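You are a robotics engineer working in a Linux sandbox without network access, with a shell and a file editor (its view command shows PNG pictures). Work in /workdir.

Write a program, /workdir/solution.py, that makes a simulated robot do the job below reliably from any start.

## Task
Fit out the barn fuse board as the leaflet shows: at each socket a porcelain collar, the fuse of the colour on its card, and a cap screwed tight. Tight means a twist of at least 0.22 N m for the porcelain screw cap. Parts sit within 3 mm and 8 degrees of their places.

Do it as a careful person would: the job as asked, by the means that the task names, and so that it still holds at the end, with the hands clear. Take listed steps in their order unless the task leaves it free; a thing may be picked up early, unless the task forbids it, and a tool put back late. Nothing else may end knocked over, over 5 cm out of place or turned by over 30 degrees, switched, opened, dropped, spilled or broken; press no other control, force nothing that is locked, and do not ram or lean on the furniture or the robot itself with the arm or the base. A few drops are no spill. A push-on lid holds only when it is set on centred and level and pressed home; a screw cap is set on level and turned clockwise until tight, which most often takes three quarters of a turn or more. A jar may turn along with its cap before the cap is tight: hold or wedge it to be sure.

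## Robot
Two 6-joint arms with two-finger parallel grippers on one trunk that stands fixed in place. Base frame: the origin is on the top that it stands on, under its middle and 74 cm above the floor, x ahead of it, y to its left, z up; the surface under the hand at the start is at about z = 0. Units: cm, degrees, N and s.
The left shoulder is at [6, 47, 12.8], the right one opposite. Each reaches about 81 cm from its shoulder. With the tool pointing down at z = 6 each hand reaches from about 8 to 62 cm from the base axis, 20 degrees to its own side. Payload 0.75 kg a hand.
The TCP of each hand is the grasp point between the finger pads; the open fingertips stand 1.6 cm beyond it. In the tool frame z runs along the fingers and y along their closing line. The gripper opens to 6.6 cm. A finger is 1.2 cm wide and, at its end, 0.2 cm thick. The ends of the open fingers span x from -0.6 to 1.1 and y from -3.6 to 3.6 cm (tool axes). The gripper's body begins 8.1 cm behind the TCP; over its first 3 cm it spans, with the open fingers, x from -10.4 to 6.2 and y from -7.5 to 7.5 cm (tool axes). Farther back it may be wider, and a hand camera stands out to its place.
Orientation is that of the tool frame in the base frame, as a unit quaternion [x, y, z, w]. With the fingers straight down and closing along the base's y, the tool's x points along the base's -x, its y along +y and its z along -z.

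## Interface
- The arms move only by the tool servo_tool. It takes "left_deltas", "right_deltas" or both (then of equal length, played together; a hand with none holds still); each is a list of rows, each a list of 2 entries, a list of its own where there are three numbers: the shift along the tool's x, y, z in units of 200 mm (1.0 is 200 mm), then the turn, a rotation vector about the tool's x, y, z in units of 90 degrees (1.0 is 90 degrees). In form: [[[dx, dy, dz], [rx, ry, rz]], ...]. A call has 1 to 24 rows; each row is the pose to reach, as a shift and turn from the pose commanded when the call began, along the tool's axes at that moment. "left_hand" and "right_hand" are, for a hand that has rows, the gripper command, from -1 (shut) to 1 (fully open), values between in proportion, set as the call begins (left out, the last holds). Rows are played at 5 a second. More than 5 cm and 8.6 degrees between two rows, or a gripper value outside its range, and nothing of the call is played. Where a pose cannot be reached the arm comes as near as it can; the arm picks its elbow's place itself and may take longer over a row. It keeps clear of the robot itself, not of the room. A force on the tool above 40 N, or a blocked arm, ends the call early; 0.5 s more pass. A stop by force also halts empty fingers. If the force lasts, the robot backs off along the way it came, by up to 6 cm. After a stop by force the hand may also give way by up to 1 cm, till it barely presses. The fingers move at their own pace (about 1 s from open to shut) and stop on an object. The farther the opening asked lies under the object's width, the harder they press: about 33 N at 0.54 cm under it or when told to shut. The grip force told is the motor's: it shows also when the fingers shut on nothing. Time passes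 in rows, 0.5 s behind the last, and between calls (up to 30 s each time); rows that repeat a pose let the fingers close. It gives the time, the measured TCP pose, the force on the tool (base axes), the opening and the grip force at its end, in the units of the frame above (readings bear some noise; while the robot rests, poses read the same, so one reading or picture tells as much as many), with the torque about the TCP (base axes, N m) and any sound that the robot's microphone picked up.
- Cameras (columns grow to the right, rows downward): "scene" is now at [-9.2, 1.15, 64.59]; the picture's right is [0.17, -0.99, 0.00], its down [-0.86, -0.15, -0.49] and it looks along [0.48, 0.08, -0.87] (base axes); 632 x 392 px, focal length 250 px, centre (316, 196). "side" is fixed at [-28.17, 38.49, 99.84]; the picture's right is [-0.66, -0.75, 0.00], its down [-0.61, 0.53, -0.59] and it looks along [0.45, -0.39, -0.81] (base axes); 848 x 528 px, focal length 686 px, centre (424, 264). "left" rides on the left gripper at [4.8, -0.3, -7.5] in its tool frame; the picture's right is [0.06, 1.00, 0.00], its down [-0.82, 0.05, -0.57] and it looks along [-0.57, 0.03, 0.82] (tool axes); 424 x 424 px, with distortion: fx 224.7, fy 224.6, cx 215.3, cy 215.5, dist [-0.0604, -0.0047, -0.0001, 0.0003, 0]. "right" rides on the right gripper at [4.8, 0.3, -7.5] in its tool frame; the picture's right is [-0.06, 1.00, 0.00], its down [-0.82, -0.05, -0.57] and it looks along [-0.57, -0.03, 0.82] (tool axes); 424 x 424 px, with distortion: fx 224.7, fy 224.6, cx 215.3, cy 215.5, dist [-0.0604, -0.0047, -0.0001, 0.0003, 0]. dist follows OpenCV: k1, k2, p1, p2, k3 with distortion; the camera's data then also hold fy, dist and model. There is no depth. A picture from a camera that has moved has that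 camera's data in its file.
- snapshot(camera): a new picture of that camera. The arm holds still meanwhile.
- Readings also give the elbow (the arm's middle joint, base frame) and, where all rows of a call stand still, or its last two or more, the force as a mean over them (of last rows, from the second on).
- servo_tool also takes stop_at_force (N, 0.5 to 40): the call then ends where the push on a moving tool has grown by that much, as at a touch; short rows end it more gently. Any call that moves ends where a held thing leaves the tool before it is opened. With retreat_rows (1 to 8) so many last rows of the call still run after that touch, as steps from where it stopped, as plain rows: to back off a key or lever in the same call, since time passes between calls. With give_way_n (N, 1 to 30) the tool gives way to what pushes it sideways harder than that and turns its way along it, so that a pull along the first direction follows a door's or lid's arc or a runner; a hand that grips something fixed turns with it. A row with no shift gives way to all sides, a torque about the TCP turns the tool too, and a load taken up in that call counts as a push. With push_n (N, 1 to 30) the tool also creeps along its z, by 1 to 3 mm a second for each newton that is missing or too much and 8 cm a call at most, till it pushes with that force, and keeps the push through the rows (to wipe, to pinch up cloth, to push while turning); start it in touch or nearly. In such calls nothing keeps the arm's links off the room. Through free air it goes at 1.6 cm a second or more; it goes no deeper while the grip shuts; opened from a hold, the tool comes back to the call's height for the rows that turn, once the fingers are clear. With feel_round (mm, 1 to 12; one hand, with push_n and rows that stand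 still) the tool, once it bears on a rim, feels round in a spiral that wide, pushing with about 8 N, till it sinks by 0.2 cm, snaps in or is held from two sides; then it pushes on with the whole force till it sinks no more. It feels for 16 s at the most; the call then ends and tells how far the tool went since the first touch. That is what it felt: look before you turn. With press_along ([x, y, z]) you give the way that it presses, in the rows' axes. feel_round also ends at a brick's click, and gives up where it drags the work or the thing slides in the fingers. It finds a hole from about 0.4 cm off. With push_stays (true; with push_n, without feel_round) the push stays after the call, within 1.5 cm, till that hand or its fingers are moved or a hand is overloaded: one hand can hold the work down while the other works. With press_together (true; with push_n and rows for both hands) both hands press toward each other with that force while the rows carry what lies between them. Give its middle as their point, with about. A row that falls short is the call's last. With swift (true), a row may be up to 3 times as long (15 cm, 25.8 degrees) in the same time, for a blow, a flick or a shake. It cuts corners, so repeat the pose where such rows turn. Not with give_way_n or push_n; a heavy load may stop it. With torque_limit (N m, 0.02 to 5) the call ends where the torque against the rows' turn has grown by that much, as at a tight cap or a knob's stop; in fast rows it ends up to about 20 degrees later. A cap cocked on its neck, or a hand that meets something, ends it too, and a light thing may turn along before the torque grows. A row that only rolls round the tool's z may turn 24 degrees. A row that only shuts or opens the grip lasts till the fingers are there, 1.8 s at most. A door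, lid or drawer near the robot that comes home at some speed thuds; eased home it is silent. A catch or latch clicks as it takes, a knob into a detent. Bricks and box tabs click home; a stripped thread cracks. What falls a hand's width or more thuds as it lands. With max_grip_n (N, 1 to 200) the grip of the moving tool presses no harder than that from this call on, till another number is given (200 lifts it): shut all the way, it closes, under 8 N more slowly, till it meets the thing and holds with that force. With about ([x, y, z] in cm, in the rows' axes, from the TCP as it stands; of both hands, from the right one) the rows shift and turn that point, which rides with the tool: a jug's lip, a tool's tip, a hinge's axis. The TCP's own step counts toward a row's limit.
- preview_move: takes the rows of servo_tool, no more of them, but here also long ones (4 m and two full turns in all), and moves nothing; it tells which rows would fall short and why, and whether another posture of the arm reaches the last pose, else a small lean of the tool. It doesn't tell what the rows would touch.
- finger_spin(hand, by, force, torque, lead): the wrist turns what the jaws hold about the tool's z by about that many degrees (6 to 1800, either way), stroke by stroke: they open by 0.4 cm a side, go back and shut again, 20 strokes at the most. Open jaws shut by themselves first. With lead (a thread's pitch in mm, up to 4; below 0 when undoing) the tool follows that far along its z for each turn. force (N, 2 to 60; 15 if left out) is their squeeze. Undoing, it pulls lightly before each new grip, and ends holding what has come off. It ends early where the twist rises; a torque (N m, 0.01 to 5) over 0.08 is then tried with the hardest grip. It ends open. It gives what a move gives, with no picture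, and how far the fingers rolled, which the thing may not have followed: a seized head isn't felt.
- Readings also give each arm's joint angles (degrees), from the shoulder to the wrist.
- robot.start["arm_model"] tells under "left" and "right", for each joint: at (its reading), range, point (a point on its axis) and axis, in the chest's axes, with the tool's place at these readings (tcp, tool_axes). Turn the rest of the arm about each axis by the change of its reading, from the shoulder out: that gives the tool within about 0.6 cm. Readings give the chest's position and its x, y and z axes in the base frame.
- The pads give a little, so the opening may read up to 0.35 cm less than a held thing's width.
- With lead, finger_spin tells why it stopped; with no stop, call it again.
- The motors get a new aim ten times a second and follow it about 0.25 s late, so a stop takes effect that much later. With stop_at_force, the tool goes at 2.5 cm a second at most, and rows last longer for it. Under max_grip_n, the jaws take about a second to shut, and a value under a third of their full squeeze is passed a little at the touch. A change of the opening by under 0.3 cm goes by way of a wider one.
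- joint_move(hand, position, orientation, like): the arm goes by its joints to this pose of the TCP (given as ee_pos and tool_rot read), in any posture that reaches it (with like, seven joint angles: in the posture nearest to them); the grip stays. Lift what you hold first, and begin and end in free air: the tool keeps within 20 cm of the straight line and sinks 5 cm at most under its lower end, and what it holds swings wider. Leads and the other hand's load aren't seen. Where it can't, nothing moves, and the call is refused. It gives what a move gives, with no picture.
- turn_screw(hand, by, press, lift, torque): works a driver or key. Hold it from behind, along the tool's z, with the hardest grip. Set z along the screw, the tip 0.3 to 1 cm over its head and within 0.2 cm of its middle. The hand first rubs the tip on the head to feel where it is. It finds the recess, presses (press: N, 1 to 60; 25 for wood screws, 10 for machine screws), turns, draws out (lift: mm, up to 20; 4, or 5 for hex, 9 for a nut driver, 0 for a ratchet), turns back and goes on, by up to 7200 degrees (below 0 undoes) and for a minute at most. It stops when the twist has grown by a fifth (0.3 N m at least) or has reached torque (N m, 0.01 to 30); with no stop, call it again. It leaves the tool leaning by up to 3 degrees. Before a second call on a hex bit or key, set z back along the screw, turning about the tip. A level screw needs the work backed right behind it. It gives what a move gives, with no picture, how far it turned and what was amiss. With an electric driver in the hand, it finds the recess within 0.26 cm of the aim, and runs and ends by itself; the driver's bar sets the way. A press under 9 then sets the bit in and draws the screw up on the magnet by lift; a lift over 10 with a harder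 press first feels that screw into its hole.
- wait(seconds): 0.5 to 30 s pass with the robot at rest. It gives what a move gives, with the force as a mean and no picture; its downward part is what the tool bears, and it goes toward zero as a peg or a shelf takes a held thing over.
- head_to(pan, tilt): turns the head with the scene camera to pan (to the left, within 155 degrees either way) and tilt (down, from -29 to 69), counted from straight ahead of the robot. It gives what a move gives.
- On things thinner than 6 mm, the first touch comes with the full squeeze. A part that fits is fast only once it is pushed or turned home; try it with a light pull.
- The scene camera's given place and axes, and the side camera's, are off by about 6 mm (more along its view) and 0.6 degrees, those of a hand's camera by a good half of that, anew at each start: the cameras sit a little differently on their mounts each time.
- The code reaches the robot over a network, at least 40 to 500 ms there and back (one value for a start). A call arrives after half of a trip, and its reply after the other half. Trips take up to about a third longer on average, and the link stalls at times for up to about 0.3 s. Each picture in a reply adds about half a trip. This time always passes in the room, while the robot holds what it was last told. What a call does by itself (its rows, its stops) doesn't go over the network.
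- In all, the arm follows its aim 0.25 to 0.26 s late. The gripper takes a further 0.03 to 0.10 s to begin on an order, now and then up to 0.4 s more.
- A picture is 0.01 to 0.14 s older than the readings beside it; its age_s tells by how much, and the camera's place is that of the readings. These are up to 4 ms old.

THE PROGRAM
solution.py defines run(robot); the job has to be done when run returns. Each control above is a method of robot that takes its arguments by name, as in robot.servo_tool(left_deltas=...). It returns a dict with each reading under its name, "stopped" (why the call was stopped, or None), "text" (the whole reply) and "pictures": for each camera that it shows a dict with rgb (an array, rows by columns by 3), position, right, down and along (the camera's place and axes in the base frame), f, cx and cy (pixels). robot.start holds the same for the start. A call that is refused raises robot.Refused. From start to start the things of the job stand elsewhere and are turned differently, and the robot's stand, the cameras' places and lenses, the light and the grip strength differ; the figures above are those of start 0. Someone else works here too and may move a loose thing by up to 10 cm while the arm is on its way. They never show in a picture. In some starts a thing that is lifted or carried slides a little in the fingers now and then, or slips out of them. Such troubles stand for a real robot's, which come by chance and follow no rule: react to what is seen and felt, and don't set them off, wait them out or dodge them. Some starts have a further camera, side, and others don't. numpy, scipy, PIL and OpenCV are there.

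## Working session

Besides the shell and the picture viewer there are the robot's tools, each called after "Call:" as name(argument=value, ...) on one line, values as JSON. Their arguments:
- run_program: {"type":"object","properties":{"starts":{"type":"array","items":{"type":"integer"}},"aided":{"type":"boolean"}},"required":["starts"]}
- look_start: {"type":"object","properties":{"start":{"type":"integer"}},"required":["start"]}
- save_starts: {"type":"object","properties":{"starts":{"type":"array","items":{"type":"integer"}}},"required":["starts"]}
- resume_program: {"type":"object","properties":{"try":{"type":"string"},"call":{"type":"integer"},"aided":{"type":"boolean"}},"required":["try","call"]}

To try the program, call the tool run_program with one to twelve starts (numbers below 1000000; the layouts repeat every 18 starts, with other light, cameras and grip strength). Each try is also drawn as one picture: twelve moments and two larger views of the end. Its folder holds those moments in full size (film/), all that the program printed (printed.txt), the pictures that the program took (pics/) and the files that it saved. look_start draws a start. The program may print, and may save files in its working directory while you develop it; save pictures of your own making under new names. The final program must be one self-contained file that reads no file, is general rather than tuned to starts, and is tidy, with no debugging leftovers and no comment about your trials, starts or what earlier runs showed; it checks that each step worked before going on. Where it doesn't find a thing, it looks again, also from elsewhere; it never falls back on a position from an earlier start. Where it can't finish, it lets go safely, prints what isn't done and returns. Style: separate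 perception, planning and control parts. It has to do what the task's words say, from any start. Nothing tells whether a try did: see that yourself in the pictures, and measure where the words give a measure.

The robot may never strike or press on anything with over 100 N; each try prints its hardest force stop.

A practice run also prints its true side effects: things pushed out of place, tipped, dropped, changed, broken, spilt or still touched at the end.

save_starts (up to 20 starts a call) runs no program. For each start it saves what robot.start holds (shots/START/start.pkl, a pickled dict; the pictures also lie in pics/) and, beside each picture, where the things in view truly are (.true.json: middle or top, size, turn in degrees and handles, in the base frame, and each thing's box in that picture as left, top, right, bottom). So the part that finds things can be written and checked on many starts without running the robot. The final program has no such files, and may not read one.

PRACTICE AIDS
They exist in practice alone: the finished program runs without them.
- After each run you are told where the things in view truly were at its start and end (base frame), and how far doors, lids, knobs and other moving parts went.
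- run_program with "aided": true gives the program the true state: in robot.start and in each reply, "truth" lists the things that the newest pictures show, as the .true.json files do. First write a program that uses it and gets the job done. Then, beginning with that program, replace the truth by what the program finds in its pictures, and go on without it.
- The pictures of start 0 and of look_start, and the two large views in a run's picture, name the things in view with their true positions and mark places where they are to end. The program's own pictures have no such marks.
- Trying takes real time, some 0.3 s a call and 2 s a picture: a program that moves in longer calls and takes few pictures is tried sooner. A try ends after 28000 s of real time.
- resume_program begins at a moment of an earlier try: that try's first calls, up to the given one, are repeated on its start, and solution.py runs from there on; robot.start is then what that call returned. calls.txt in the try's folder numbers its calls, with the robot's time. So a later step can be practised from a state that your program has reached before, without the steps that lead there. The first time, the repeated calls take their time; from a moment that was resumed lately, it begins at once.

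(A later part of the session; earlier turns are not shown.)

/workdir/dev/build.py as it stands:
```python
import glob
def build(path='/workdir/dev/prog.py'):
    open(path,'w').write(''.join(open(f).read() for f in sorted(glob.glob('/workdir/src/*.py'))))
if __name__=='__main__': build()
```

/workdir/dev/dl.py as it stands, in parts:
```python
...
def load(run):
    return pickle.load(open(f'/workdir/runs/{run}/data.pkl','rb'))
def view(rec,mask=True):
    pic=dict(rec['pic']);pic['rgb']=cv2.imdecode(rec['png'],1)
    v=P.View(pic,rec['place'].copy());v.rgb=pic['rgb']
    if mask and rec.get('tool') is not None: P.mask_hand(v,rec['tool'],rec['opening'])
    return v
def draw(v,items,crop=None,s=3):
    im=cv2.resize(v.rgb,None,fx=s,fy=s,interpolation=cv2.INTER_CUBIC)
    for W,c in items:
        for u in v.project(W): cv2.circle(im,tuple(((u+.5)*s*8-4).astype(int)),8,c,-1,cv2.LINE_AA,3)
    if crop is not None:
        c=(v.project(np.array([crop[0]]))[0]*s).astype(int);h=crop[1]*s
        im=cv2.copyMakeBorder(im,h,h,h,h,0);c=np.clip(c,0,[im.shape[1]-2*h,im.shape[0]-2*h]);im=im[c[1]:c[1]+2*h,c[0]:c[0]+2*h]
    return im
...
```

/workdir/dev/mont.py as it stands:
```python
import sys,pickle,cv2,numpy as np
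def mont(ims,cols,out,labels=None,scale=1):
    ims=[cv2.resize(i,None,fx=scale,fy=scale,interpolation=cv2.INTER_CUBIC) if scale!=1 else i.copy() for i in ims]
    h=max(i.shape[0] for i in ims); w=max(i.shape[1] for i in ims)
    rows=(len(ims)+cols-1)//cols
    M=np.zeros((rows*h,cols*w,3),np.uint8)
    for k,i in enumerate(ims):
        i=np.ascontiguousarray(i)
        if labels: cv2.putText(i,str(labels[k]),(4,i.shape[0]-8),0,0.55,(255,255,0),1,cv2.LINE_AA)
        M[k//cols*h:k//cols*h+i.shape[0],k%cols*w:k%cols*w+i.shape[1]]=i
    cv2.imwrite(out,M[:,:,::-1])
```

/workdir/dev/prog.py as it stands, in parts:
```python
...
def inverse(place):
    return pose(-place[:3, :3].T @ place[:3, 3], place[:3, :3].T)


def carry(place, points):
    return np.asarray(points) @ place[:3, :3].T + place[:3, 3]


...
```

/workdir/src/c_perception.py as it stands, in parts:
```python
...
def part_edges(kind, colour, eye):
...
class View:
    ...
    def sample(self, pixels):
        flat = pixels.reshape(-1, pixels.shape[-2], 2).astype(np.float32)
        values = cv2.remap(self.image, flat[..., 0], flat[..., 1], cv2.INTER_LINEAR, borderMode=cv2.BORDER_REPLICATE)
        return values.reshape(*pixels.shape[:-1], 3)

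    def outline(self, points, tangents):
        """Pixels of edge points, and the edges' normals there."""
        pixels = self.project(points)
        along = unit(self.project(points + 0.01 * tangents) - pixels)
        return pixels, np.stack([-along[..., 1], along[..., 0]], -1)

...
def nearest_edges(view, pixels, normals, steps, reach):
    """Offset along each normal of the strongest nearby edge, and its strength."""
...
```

```bash
cd /workdir/dev; cat ev.py; grep -nE "SETBACK|SURVEY|SEARCH|SEE_LOOSE|WAY_TO|STEP|PICK_FOR" ../runs/020_start51/log.txt | sed -n 40,120p | cut -c1-330
```

```text
import sys,re
run=sys.argv[1];a,b=(int(sys.argv[2]),int(sys.argv[3])) if len(sys.argv)>2 else (0,10**9);pat=sys.argv[4] if len(sys.argv)>4 else r'DROP|SETBACK|SEARCH|WAY_TO.*\(array|PICK_FOR_PLACE|PUT_DOWN|Traceback'
for l in open(f'/workdir/runs/{run}/log.txt'):
    m=re.match(r'\[(\d+) ',l)
    if m and a<=int(m[1])<=b and re.search(pat,l): print(re.sub(r'np\.\w+|array|\s{2,}',lambda m:' ' if m[0].isspace() else '',l.strip())[:210])
186:[112 240s] PICK_FOR_SOCKET collar ('left', np.float64(0.4), 0)
187:[112 240s] WAY_TO_SOCKET collar [24.3 32.5  0.5] 0.4 None
188:[112 240s] STEP pick ('collar', array([24.3, 32.5,  0.5]))
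189:[112 240s] PICK_FOR_SOCKET collar ('left', np.float64(0.4), 0)
194:[114 246s] SEE_LOOSE collar [23.94 32.67  0.65] [0. 0. 1.] ([24.4, 32.9, 0.6], 0)
198:[117 250s] SEE_LOOSE collar [23.94 32.7   0.59] [0. 0. 1.] ([24.4, 32.9, 0.6], 0)
205:[122 257s] STEP insert left 0
225:[134 275s] STEP survey
227:[138 284s] SURVEY [('blu', 5, -8), ('gre', 34, -9), ('red', 5, 8), ('cap', 28, -44), ('cap', 15, -33), ('cap', 15, -26), ('cap', 21, -31), ('yel', 22, 13)]
228:[138 284s] STEP fit fuse 3
229:[138 284s] PICK_FOR_SOCKET yellow fuse ('right', np.float64(2.1), 12)
230:[138 284s] WAY_TO_SOCKET yellow fuse [22.4 12.6  2.5] 2.1 None
231:[138 284s] STEP pick ('yellow fuse', array([22.4, 12.6,  2.5]))
232:[138 284s] PICK_FOR_SOCKET yellow fuse ('right', np.float64(2.1), 12)
236:[141 299s] SEE_LOOSE yellow fuse [22.65 13.03  2.56] [ 0.01 -0.    1.  ] ([22.8, 12.9, 2.5], 0)
240:[144 304s] SETBACK ('the yellow fuse is not where it was',) ['g', 'pick', 'g', 'see_loose']
242:[144 304s] STEP recover
245:[146 308s] STEP search ('yellow fuse', array([22.7, 13. ,  2.6]))
266:[150 323s] SEARCH yellow fuse [22.65 13.03  2.56] -> (array([22.5 , 12.6 ,  2.47]), array([ 0., -0.,  1.]), ([22.8, 12.9, 2.5], 0))
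267:[150 323s] STEP survey ('yellow fuse', array([22.5, 12.6,  2.5]))
269:[153 335s] SURVEY [('yel', 22, 13), ('blu', 5, -8), ('gre', 34, -9), ('red', 5, 8), ('cap', 15, -25), ('cap', 28, -44), ('cap', 15, -33), ('cap', 21, -30)]
270:[153 335s] STEP fit fuse 3
271:[153 335s] PICK_FOR_SOCKET yellow fuse ('right', np.float64(2.1), 22)
272:[153 335s] WAY_TO_SOCKET yellow fuse [22.5 12.6  2.5] 2.1 None
273:[153 335s] STEP pick ('yellow fuse', array([22.5, 12.6,  2.5]))
274:[153 335s] PICK_FOR_SOCKET yellow fuse ('right', np.float64(2.1), 22)
279:[156 348s] SEE_LOOSE yellow fuse [22.6  12.96  2.54] [0. 0. 1.] ([22.8, 12.9, 2.5], 0)
283:[159 352s] SETBACK ('the yellow fuse is not where it was',) ['g', 'pick', 'g', 'see_loose']
285:[159 352s] STEP recover
288:[161 357s] STEP search ('yellow fuse', array([22.6, 13. ,  2.5]))
559:[208 540s] SEARCH yellow fuse [22.6  12.96  2.54] -> None
560:[208 540s] STEP survey None
669:[235 618s] SURVEY [('gre', 34, -9), ('blu', 5, -8), ('red', 5, 8), ('cap', 15, -25), ('cap', 21, -30), ('cap', 15, -32), ('cap', 28, -44), ('col', 27, 13), ('yel', 44, 57)]
670:[235 618s] STEP fit fuse 3
671:[235 618s] PICK_FOR_SOCKET yellow fuse ('left', np.float64(6.8), 37)
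672:[235 618s] WAY_TO_SOCKET yellow fuse [44.1 57.4  2.5] 6.8 None
673:[235 618s] STEP pick ('yellow fuse', array([44.1, 57.4,  2.5]))
674:[235 618s] PICK_FOR_SOCKET yellow fuse ('left', np.float64(6.8), 37)
677:[238 632s] SETBACK ('the yellow fuse is not where it was',) ['g', 'pick', 'g', 'see_loose']
679:[238 632s] STEP recover
682:[240 637s] STEP search ('yellow fuse', array([44.1, 57.4,  2.5]))
944:[284 792s] SEARCH yellow fuse [44.1 57.4  2.5] -> None
945:[284 792s] STEP survey None
1057:[311 870s] SURVEY [('gre', 34, -9), ('blu', 5, -8), ('red', 5, 8), ('cap', 16, -26), ('cap', 22, -30), ('cap', 29, -44), ('cap', 15, -33), ('col', 27, 13), ('yel', 26, 58)]
1058:[311 870s] STEP fit fuse 3
1059:[311 870s] PICK_FOR_SOCKET yellow fuse ('left', np.float64(7.3), 37)
1060:[311 870s] WAY_TO_SOCKET yellow fuse [26.2 57.7  2.5] 7.3 None
1061:[311 870s] STEP pick ('yellow fuse', array([26.2, 57.7,  2.5]))
1062:[311 870s] PICK_FOR_SOCKET yellow fuse ('left', np.float64(7.3), 37)
1065:[315 884s] SETBACK ('the yellow fuse is not where it was',) ['g', 'pick', 'g', 'see_loose']
1067:[315 884s] STEP recover
1070:[317 889s] STEP survey None
1182:[344 965s] SURVEY [('gre', 34, -9), ('blu', 5, -8), ('red', 5, 8), ('cap', 15, -26), ('cap', 28, -44), ('cap', 21, -30), ('cap', 15, -32), ('yel', 36, 58)]
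1183:[344 965s] STEP fit fuse 3
1184:[344 965s] PICK_FOR_SOCKET yellow fuse ('left', np.float64(7.0), 37)
1185:[344 965s] WAY_TO_SOCKET yellow fuse [36.4 57.7  2.5] 7.0 None
1186:[344 965s] STEP pick ('yellow fuse', array([36.4, 57.7,  2.5]))
1187:[344 965s] PICK_FOR_SOCKET yellow fuse ('left', np.float64(7.0), 37)
1190:[347 979s] SETBACK ('the yellow fuse is not where it was',) ['g', 'pick', 'g', 'see_loose']
```

```bash
cd /workdir/dev; sed -n 232,284p ../runs/020_start51/log.txt | cut -c1-250; cat ovs.py; python ovs.py 020_start51 140 160
```

```text
[138 284s] PICK_FOR_SOCKET yellow fuse ('right', np.float64(2.1), 12)
[140 299s]   move r 60.97 to [22.4 12.6  8.5] err [0.14 0.09 0.06] dq [ 74.54  82.4  -87.77  -0.48  -6.48  -1.46] eq [-0.1   0.49 -1.05 -0.01  0.46  0.09]
[141 299s] fit likely_parts sup 0.64 n 54 [ 0.07 -0.11  0.06] [ 0.1  0.3 -0. ]
[141 299s] fit likely_parts sup 0.15 n 13 [-0.15  0.16 -0.03] [ 0. -0. -0.]
[141 299s] SEE_LOOSE yellow fuse [22.65 13.03  2.56] [ 0.01 -0.    1.  ] ([22.8, 12.9, 2.5], 0)
[142 302s]   move r 1.32 to [22.7 13.   7.4] err [-0.06  0.15  0.18] dq [-0.24  2.1  -1.7   0.3  -0.29 -0.44] eq [ 0.07 -0.39  0.5   0.05 -0.7   0.32]
[143 304s]   move r 2.08 to [22.7 13.   5.5] err [ 0.11 -0.1  -0.08] dq [-0.07 -0.06  4.   -0.04 -3.35 -0.36] eq [-0.12 -0.4   0.92 -0.   -0.58 -0.36]
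[144 304s] fit likely_parts sup 0.52 n 45 [ 0.01 -0.04  0.1 ] [-0.   0.3  0. ]
[144 304s] SETBACK ('the yellow fuse is not where it was',) ['g', 'pick', 'g', 'see_loose']
[144 304s] PRINT Setback: the yellow fuse is not where it was.
[144 304s] STEP recover
[145 306s] grip 5.47 -> 5.5 0.1
[146 308s]   move r 7.56 to [22.5 11.9 13. ] err [ 0.05 -0.08 -0.08] dq [ -0.    -0.49 -13.5   -0.01  14.     0.12] eq [-0.06 -0.7   1.51 -0.02 -0.78 -0.12]
[146 308s] STEP search ('yellow fuse', array([22.7, 13. ,  2.6]))
[148 317s]   move r 59.38 to [ 27.  -46.7  21.6] err [0.12 0.18 0.18] dq [-74.22 -82.35  96.32   0.4   -2.02   2.33] eq [ 0.39  0.45 -0.67  0.12  0.52  0.24]
[149 323s]   move l 34.25 to [23.1 13.1 14.6] err [ 0.03 -0.21  0.05] dq [-62.36  38.49 -25.92  -1.08  -6.74 -32.04] eq [-0.16  0.06 -0.22  0.09 -0.29 -0.53]
[150 323s] fit fit_on_socket sup 0.19 n 7 [-0.01 -0.09  0.15] [-0.2 -0.1 -0. ]
[150 323s] fit fit_on_socket sup 0.00 n 0 [0. 0. 0.] [0. 0. 0.]
[150 323s] fit likely_parts sup 0.79 n 55 [-0.15  0.02 -0.03] [0.  0.1 0. ]
[150 323s] fit likely_parts sup 0.26 n 15 [-0.35  0.14 -0.07] [ 0.1 -0.   6.9]
[150 323s] fit likely_parts sup 0.40 n 16 [ 0.1   0.1  -0.01] [-0.   0.  -0.7]
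[150 323s] fit likely_parts sup 0.49 n 32 [-0.01 -0.1   0.04] [-0.  -0.1  9.5]
[150 323s] fit likely_parts sup 0.28 n 17 [ 0.15 -0.23  0.01] [-0.  -0.   0.6]
[150 323s] fit likely_parts sup 0.34 n 29 [-0.1  -0.07 -0.01] [0.  0.1 1.2]
[150 323s] fit likely_parts sup 0.37 n 24 [ 0.12 -0.23 -0.05] [ 0.   0.  27.9]
[150 323s] fit likely_parts sup 0.00 n 0 [-0.44 -0.63  0.01] [ 0. -0. -0.]
[150 323s] fit fallen_parts sup 0.89 n 62 [ 0.02  0.   -0.24] [ 0.6  0.3 -0. ]
[150 323s] fit fallen_parts sup 0.41 n 20 [-0.02 -0.07 -0.14] [ 1.8 -2.   0.1]
[150 323s] fit fallen_parts sup 0.52 n 17 [-0.11  0.14 -0.1 ] [18.2 12.1  1.9]
[150 323s] fit fallen_parts sup 0.56 n 30 [-0.3   0.96  2.11] [11.1  4.8 -0.2]
[150 323s] fit fallen_parts sup 0.28 n 22 [ 0.16  0.17 -0.03] [ -2.1   8.1 -16.8]
[150 323s] fit fallen_parts sup 0.33 n 19 [ 0.11 -0.41 -0.33] [-17.2   2.2 -11.3]
[150 323s] fit fallen_parts sup 0.35 n 29 [ 0.29 -0.45 -0.44] [-19.3   8.2  -8. ]
[150 323s] fit fallen_parts sup 0.00 n 0 [ 0.  0. -0.] [0. 0. 0.]
[150 323s] SEARCH yellow fuse [22.65 13.03  2.56] -> (array([22.5 , 12.6 ,  2.47]), array([ 0., -0.,  1.]), ([22.8, 12.9, 2.5], 0))
[150 323s] STEP survey ('yellow fuse', array([22.5, 12.6,  2.5]))
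[151 333s]   move l 34.47 to [26.6 46.3 21.8] err [-0.19 -0.03 -0.05] dq [ 62.51 -38.71  26.14   0.93   7.12  32.46] eq [-0.3  -0.08  0.14  0.22  0.36 -0.3 ]
[153 335s] SURVEY [('yel', 22, 13), ('blu', 5, -8), ('gre', 34, -9), ('red', 5, 8), ('cap', 15, -25), ('cap', 28, -44), ('cap', 15, -33), ('cap', 21, -30)]
[153 335s] STEP fit fuse 3
[153 335s] PICK_FOR_SOCKET yellow fuse ('right', np.float64(2.1), 22)
[153 335s] WAY_TO_SOCKET yellow fuse [22.5 12.6  2.5] 2.1 None
[153 335s] STEP pick ('yellow fuse', array([22.5, 12.6,  2.5]))
[153 335s] PICK_FOR_SOCKET yellow fuse ('right', np.float64(2.1), 22)
[155 348s]   move r 60.60 to [22.5 12.4  8.6] err [ 0.06  0.17 -0.23] dq [ 70.37  72.67 -67.82  11.7  -23.37 -37.18] eq [-0.04  0.5  -0.45  0.13 -0.14 -0.06]
[156 348s] fit likely_parts sup 0.60 n 52 [-0.07  0.    0.04] [-0.2  0.3  0. ]
[156 348s] fit likely_parts sup 0.13 n 11 [-0.04  0.01  0.  ] [0. 0. 0.]
[156 348s] fit likely_parts sup 0.15 n 14 [0.08 0.02 0.01] [-0. -0. -0.]
[156 348s] SEE_LOOSE yellow fuse [22.6  12.96  2.54] [0. 0. 1.] ([22.8, 12.9, 2.5], 0)
[157 350s]   move r 1.01 to [22.7 12.8  7.4] err [ 0.16 -0.04 -0.01] dq [-0.07  1.59 -1.23 -0.06  0.01 -0.07] eq [-0.14 -0.02  0.06 -0.03 -0.08 -0.25]
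[158 352s]   move r 1.89 to [22.7 12.8  5.5] err [ 0.06 -0.05 -0.22] dq [ 0.14  0.75  2.22  0.35 -2.86 -0.5 ] eq [-0.04  0.39 -0.42 -0.14  0.44  0.09]
[159 352s] fit likely_parts sup 0.47 n 41 [-0.01  0.    0.06] [-0.1  0.1  0. ]
[159 352s] SETBACK ('the yellow fuse is not where it was',) ['g', 'pick', 'g', 'see_loose']
[159 352s] PRINT Setback: the yellow fuse is not where it was.
import sys,glob,cv2
from mont import mont
run=sys.argv[1];a,b=int(sys.argv[2]),int(sys.argv[3]);n=int(sys.argv[4]) if len(sys.argv)>4 else 6;sc=float(sys.argv[5]) if len(sys.argv)>5 else .55
F=[f for f in sorted(glob.glob(f'/workdir/runs/{run}/ov/*.jpg')) if a<=int(f[-8:-4])<=b][:n]
mont([cv2.resize(cv2.imread(f)[:,:,::-1],None,fx=sc,fy=sc,interpolation=cv2.INTER_AREA) for f in F],min(len(F),int(1500/848/sc)),'/workdir/v/a.png',[f[-8:-4] for f in F])
```

View /workdir/v/a.png

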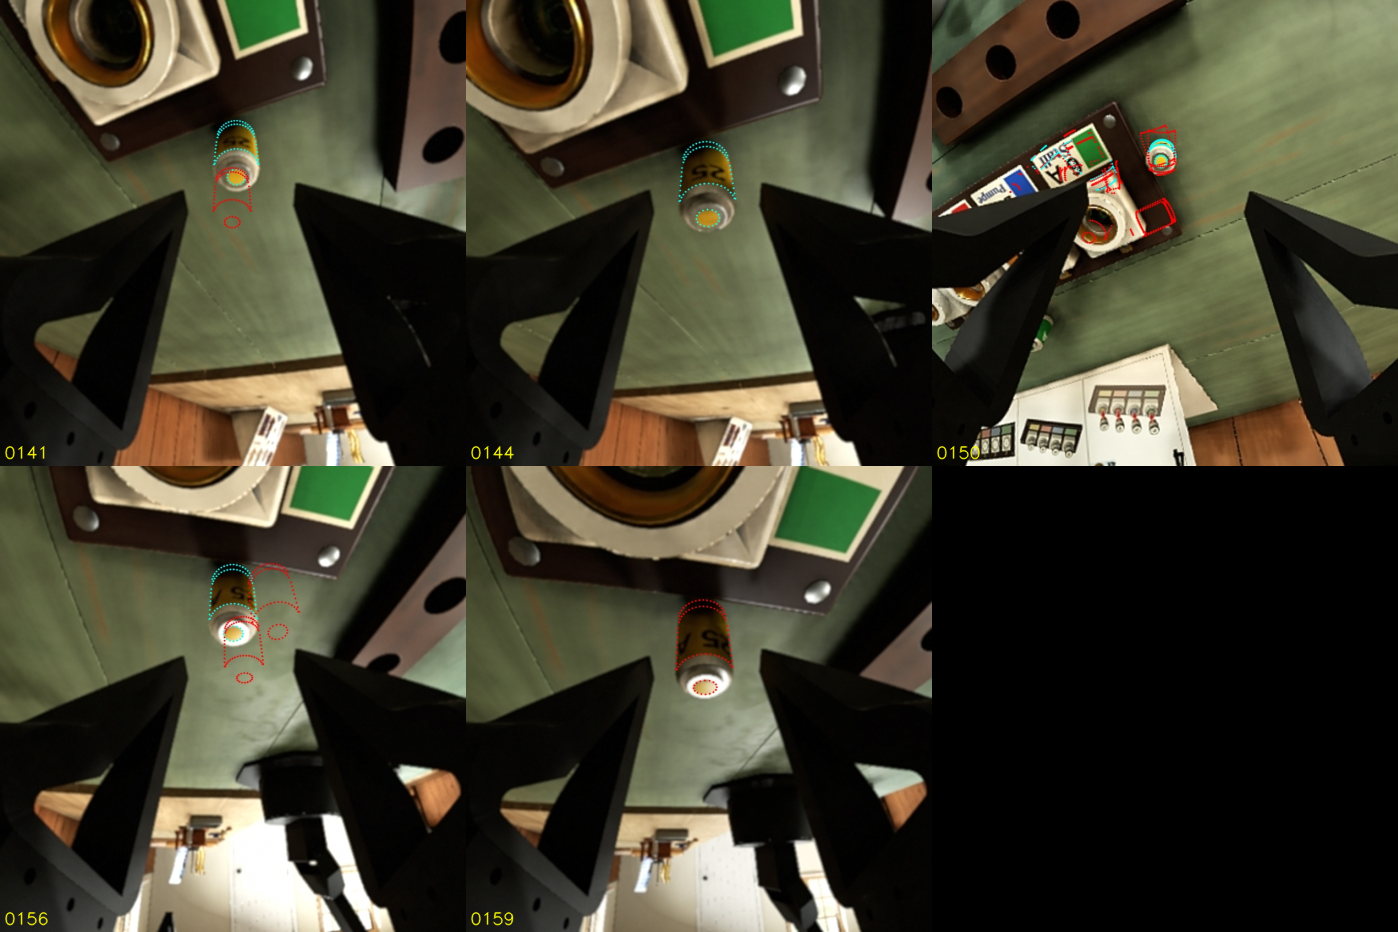

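```bash
cd /workdir/dev; cat dl.py; cat > t_marg.py <<'E'
import glob,re,collections,numpy as np
T=collections.defaultdict(list);Fa=collections.defaultdict(list);M=[]
for r in sorted(glob.glob('/workdir/runs/0*_*/log.txt')):
    if int(r.split('/')[-2][:3])<13: continue
    fits=[];n0=None;kind=None;look=0
    for l in open(r):
        m=re.match(r'\[(\d+) \d+s\] (.*)',l)
        if not m: continue
        n,t=int(m[1]),m[2]
        if n!=n0: fits=[];n0=n
        k=re.match(r"STEP pick \('([\w ]+)', array\(\[(.*)\]",t)
        if k: kind=k[1];look=0;z=float(k[2].split(',')[2]);standing=abs(z-{'collar':.55,'cap':1.75}.get(kind,2.5))<.3
        if t.startswith(('STEP insert','STEP recover','STEP tighten','grip')): kind=None
        f=re.match(r'fit (likely_parts|standing_parts) sup ([\d.]+) n (\d+)',t)
        if f: fits.append(float(f[2]))
        if kind and standing and fits and (t.startswith(('SEE_LOOSE','SEE_STANDING'))):
            T[kind].append((max(fits),r.split('/')[-2],n));Fa[kind]+=[(x,r.split('/')[-2],n) for x in sorted(fits)[:-1]];fits=[]
        if kind and 'SETBACK' in t and 'not where' in t: M.append((kind,r.split('/')[-2],n,fits))
for k in T: print(k,len(T[k]),'true lowest',sorted(T[k])[:6],'median',np.median([x[0] for x in T[k]]),'\n    false highest',sorted(Fa[k])[-4:])
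for m in M: print(m)
E
python t_marg.py
```

```text
import sys,pickle,numpy as np,cv2,importlib
sys.path.insert(0,'/workdir/dev')
import build;build.build()
import prog as P
from mont import mont
np.set_printoptions(precision=2,suppress=True,linewidth=200)
def load(run):
    return pickle.load(open(f'/workdir/runs/{run}/data.pkl','rb'))
def view(rec,mask=True):
    pic=dict(rec['pic']);pic['rgb']=cv2.imdecode(rec['png'],1)
    v=P.View(pic,rec['place'].copy());v.rgb=pic['rgb']
    if mask and rec.get('tool') is not None: P.mask_hand(v,rec['tool'],rec['opening'])
    return v
def draw(v,items,crop=None,s=3):
    im=cv2.resize(v.rgb,None,fx=s,fy=s,interpolation=cv2.INTER_CUBIC)
    for W,c in items:
        for u in v.project(W): cv2.circle(im,tuple(((u+.5)*s*8-4).astype(int)),8,c,-1,cv2.LINE_AA,3)
    if crop is not None:
        c=(v.project(np.array([crop[0]]))[0]*s).astype(int);h=crop[1]*s
        im=cv2.copyMakeBorder(im,h,h,h,h,0);c=np.clip(c,0,[im.shape[1]-2*h,im.shape[0]-2*h]);im=im[c[1]:c[1]+2*h,c[0]:c[0]+2*h]
    return im
def pe(v,kind,colour,place): return P.carry(place,P.part_edges(kind,colour,P.carry(P.inverse(place),v.eye)).points)
collar 238 true lowest [(0.68, '019_start23', 114), (0.72, '019_start23', 136), (0.76, '018_start19', 151), (0.76, '019_start23', 185), (0.77, '018_start21', 204), (0.77, '020_start45', 77)] median 0.87 
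    false highest [(0.27, '018_start18', 239), (0.27, '019_start19', 86), (0.31, '018_start18', 63), (0.32, '019_start25', 115)]
yellow fuse 64 true lowest [(0.6, '020_start51', 156), (0.64, '020_start51', 141), (0.66, '019_start23', 234), (0.75, '019_start23', 237), (0.81, '019_start21', 240), (0.83, '018_start21', 387)] median 0.92 
    false highest [(0.24, '020_start52', 136), (0.24, '020_start54', 134), (0.25, '019_start26', 183), (0.3, '020_start44', 153)]
red fuse 62 true lowest [(0.83, '018_start18', 284), (0.83, '020_start52', 158), (0.84, '019_start23', 404), (0.86, '019_start22', 243), (0.86, '019_start23', 321), (0.86, '020_start47', 166)] median 0.94 
    false highest [(0.26, '020_start55', 244), (0.27, '020_start50', 161), (0.28, '020_start53', 209), (0.3, '018_start19', 406)]
green fuse 48 true lowest [(0.61, '019_start22', 269), (0.71, '019_start25', 189), (0.76, '019_start22', 272), (0.81, '018_start19', 175), (0.82, '019_start26', 464), (0.83, '019_start19', 183)] median 0.88 
    false highest [(0.2, '020_start55', 153), (0.21, '020_start49', 201), (0.24, '019_start26', 464), (0.25, '019_start22', 269)]
blue fuse 60 true lowest [(0.74, '019_start22', 949), (0.76, '019_start22', 952), (0.78, '019_start22', 863), (0.82, '019_start27', 1636), (0.83, '019_start22', 860), (0.84, '019_start27', 1633)] median 0.94 
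    false highest [(0.04, '018_start20', 449), (0.12, '020_start46', 178), (0.16, '020_start49', 222)]
cap 254 true lowest [(0.58, '019_start26', 534), (0.62, '019_start21', 472), (0.64, '019_start21', 782), (0.67, '019_start22', 1033), (0.69, '018_start18', 807), (0.72, '019_start25', 523)] median 0.97 
    false highest [(0.66, '019_start22', 1200), (0.66, '019_start25', 541), (0.66, '019_start26', 552), (0.66, '019_start27', 1871)]
('yellow fuse', '013_start22', 215, [])
('collar', '015_start27', 46, [])
('collar', '015_start29', 134, [0.07])
('green fuse', '017_start18', 111, [0.3])
('red fuse', '017_start18', 141, [0.09])
('yellow fuse', '017_start18', 171, [0.27, 0.0, 0.1])
('cap', '017_start18', 202, [0.15, 0.08, 0.14])
('cap', '017_start18', 233, [0.2, 0.22, 0.27])
('cap', '017_start18', 295, [0.08, 0.14, 0.11])
('collar', '017_start20', 64, [0.07, 0.08])
('green fuse', '017_start20', 71, [])
('blue fuse', '017_start20', 78, [0.08])
('yellow fuse', '017_start20', 86, [0.21])
('red fuse', '017_start20', 97, [])
('cap', '017_start20', 132, [0.22, 0.1, 0.12])
('cap', '017_start20', 165, [0.14, 0.18, 0.08])
('cap', '017_start20', 197, [0.09, 0.13, 0.11])
('cap', '017_start20', 229, [0.13, 0.15, 0.11])
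('cap', '018_start18', 785, [0.59, 0.34, 0.3, 0.16, 0.22, 0.32, 0.22, 0.19])
('cap', '018_start18', 795, [0.35, 0.33, 0.32, 0.17, 0.31, 0.2, 0.22, 0.2])
('collar', '018_start21', 196, [0.33, 0.32, 0.32, 0.32, 0.42, 0.42, 0.41, 0.41])
('green fuse', '019_start19', 273, [])
('collar', '019_start21', 90, [0.11, 0.1])
('red fuse', '019_start21', 280, [0.34, 0.38, 0.31, 0.39, 0.34, 0.25, 0.31, 0.22])
('green fuse', '019_start22', 343, [0.11])
('green fuse', '019_start22', 414, [0.11])
('green fuse', '019_start22', 508, [0.07])
('green fuse', '019_start22', 685, [0.16])
('cap', '019_start22', 1170, [0.21, 0.13, 0.11, 0.04])
('blue fuse', '019_start23', 425, [0.24, 0.21])
('cap', '019_start23', 1294, [0.62, 0.32, 0.45, 0.3, 0.4, 0.23, 0.26, 0.21])
('collar', '019_start24', 73, [0.45, 0.2, 0.29, 0.22, 0.09, 0.06, 0.06])
('collar', '019_start24', 175, [0.11, 0.12, 0.04])
('collar', '019_start24', 391, [0.16, 0.0])
('collar', '019_start24', 537, [])
('collar', '019_start24', 561, [0.32, 0.2, 0.16, 0.09, 0.13])
('collar', '019_start25', 43, [0.12, 0.13])
('cap', '019_start26', 860, [0.56, 0.25, 0.36, 0.27, 0.35, 0.5, 0.31, 0.4])
('collar', '019_start27', 179, [0.08])
('collar', '019_start27', 289, [0.11])
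('collar', '019_start27', 446, [0.0])
('collar', '019_start27', 575, [])
('collar', '019_start27', 761, [])
('collar', '019_start27', 828, [0.06, 0.11, 0.07])
('blue fuse', '019_start27', 1511, [0.26, 0.16])
('blue fuse', '019_start27', 1579, [0.21, 0.18])
('cap', '019_start27', 1720, [0.51, 0.52, 0.41, 0.5, 0.36, 0.18, 0.45, 0.4])
('cap', '019_start27', 1823, [0.5, 0.2, 0.14])
('collar', '020_start44', 73, [])
('collar', '020_start49', 118, [0.07, 0.1])
('yellow fuse', '020_start51', 144, [0.52])
('yellow fuse', '020_start51', 159, [0.47])
('yellow fuse', '020_start51', 238, [])
('yellow fuse', '020_start51', 315, [])
('yellow fuse', '020_start51', 347, [])
```

```bash
cd /workdir/dev; cat > t_dark.py <<'E'
from dl import *
D=load('020_start51');ims=[]
for r in D['data']:
    if r['n'] in (141,144,156,159) and r['side']!='scene':
        v=view(r);pl=v.place@r['fits'][0][1]
        E=P.part_edges('fuse','yellow',P.carry(P.inverse(pl),v.eye));W=P.carry(pl,E.points)
        px,nm=v.outline(W,E.tangents@pl[:3,:3].T);o,s=P.nearest_edges(v,px,nm,E.steps,2)
        lev=v.sample(px[None])[0].mean(1)
        for z in np.unique(E.points[:,2].round(2)):
            k=E.points[:,2].round(2)==z
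            if k.sum()>5: print(r['n'],z,k.sum(),'str',s[k].round().astype(int),'off',o[k].round(1),'lev',lev[k].mean().round())
        v.rgb=(255*(v.rgb/255)**.5).astype(np.uint8)
        ims.append(draw(v,[],(P.carry(pl,P.UP*2.5),60),3))
mont(ims,4,'/workdir/v/a.png')
E
python t_dark.py
```

```text
141 0.97 18 str [38 26 19 14 16 12  2  8  0  0  0  0  1  5  6  3  3  0] off [-0.  -0.3 -0.3 -0.   0.1 -0.  -0.6 -2.5 -2.8 -2.9 -3.  -2.5 -0.6  0.4  0.9 -0.1 -1.3 -3. ] lev 29.0
141 1.4 18 str [20 19 17 16 14 13  9  6  4  0  0  0  0  1  2  2  3  4] off [ 0.5  0.3  0.2  0.1  0.1 -0.3 -0.2 -0.6 -0.9 -3.  -3.  -3.   2.1 -1.2 -1.1  0.6  0.2  0.6] lev 39.0
141 4.18 18 str [11 17 24 29 28 23 20 17 15 12 11 10 10 11 10  8  5  3] off [-0.2 -0.6 -0.3  0.2  0.3 -0.  -0.1 -0.1  0.3  0.1 -0.   0.   0.1  0.2  0.3 -0.2 -0.7 -1.3] lev 109.0
141 4.84 16 str [24 25 25 24 24 25 26 26 26 26 25 24 26 26 25 25] off [-0.  -0.   0.  -0.1  0.2  0.1  0.1  0.1  0.  -0.  -0.  -0.2 -0.4 -0.2 -0.1 -0.1] lev 126.0
144 0.97 18 str [21 16 13 12  6  0  0  0  0  0  1  3  4  4  4  5  5  2] off [-0.2 -0.5  0.2  0.1  0.1 -3.  -3.  -3.  -3.  -3.  -0.  -0.1  0.4 -0.4  0.8  0.5  0.6  0.8] lev 29.0
144 1.4 18 str [20 19 17 15 13  9  5  4  3  0  0  0  0  0  1  2  3  4] off [ 0.3  0.3  0.2 -0.  -0.1  0.1 -0.1 -0.5 -1.  -3.  -0.1  2.7 -3.  -3.   0.   0.2 -0.2  0.3] lev 36.0
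144 4.18 18 str [ 2  4  7 10 10 11 12 12 11 10 11  9  8  6  6  4  2  2] off [-1.2 -0.8 -0.1  0.1  0.2  0.   0.  -0.1  0.2 -0.  -0.2 -0.  -0.1 -0.  -0.1 -0.4 -0.7 -2.3] lev 53.0
144 4.84 16 str [22 22 21 22 21 22 23 23 24 23 22 23 22 22 23 22] off [-0.  -0.   0.2 -0.2  0.3  0.2  0.3  0.3  0.1  0.1 -0.  -0.1 -0.3 -0.3  0.1  0.1] lev 110.0
156 0.97 18 str [0 0 0 0 0 0 0 0 1 0 4 5 4 0 0 0 0 1] off [-3.  -3.  -3.  -2.9 -3.  -3.  -2.4 -1.2 -0.7 -2.3  1.   0.5  0.5  0.4 -2.  -3.  -3.   2.2] lev 30.0
156 1.4 18 str [13 12  9  7  6  2  1  0  1  0  1  0  0  2  4  6  8  9] off [ 0.3  0.1  0.2  0.2  2.4  0.1  0.4 -0.5 -1.1 -3.  -0.6  2.2 -3.   1.7  1.2  0.3  0.   0. ] lev 25.0
156 4.18 18 str [ 8 14 19 19 18 16 13 11 11 10  9 10 10 10 10  9  5  2] off [-0.9 -0.4 -0.1 -0.1  0.1  0.1 -0.  -0.3 -0.  -0.1 -0.2 -0.1 -0.   0.   0.1 -0.2 -0.7 -1.7] lev 88.0
156 4.84 16 str [39 38 37 38 39 39 41 39 34 29 26 28 32 35 37 40] off [ 0.1 -0.2 -0.2 -0.1 -0.3  0.1  0.  -0.1 -0.2 -0.2 -0.4 -0.7 -0.8 -0.4 -0.2 -0.1] lev 214.0
159 0.97 18 str [0 0 0 0 0 1 0 6 2 1 0 2 1 0 0 0 0 0] off [-3.  -3.  -3.  -3.  -3.  -2.5 -3.   2.6  2.  -2.1 -3.   2.6  2.  -2.5 -2.  -2.  -2.  -3. ] lev 27.0
159 1.4 18 str [13 12  9  6  3  2  1  0  1  0  0  1  0  2  4  5  7  8] off [ 0.1  0.3  0.3  0.5  0.6 -0.1 -0.7 -0.3 -1.5  1.9 -0.8 -2.7 -3.  -2.   1.1  1.5  0.8  0.4] lev 21.0
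159 4.18 18 str [ 1  3  6  7  7  7  8  8 10  9  8  7  6  6  6  5  2  1] off [-1.7 -0.9 -0.3 -0.1 -0.1 -0.2 -0.3 -0.2 -0.  -0.  -0.1 -0.1 -0.   0.1  0.3  0.1 -0.6 -1.9] lev 45.0
159 4.84 16 str [26 29 30 30 29 30 30 27 24 19 15 13 14 13 16 20] off [ 0.2  0.1  0.3  0.1  0.1  0.1  0.3  0.2  0.1  0.1  0.3  0.1 -0.2  0.2  0.4  0.4] lev 200.0
```

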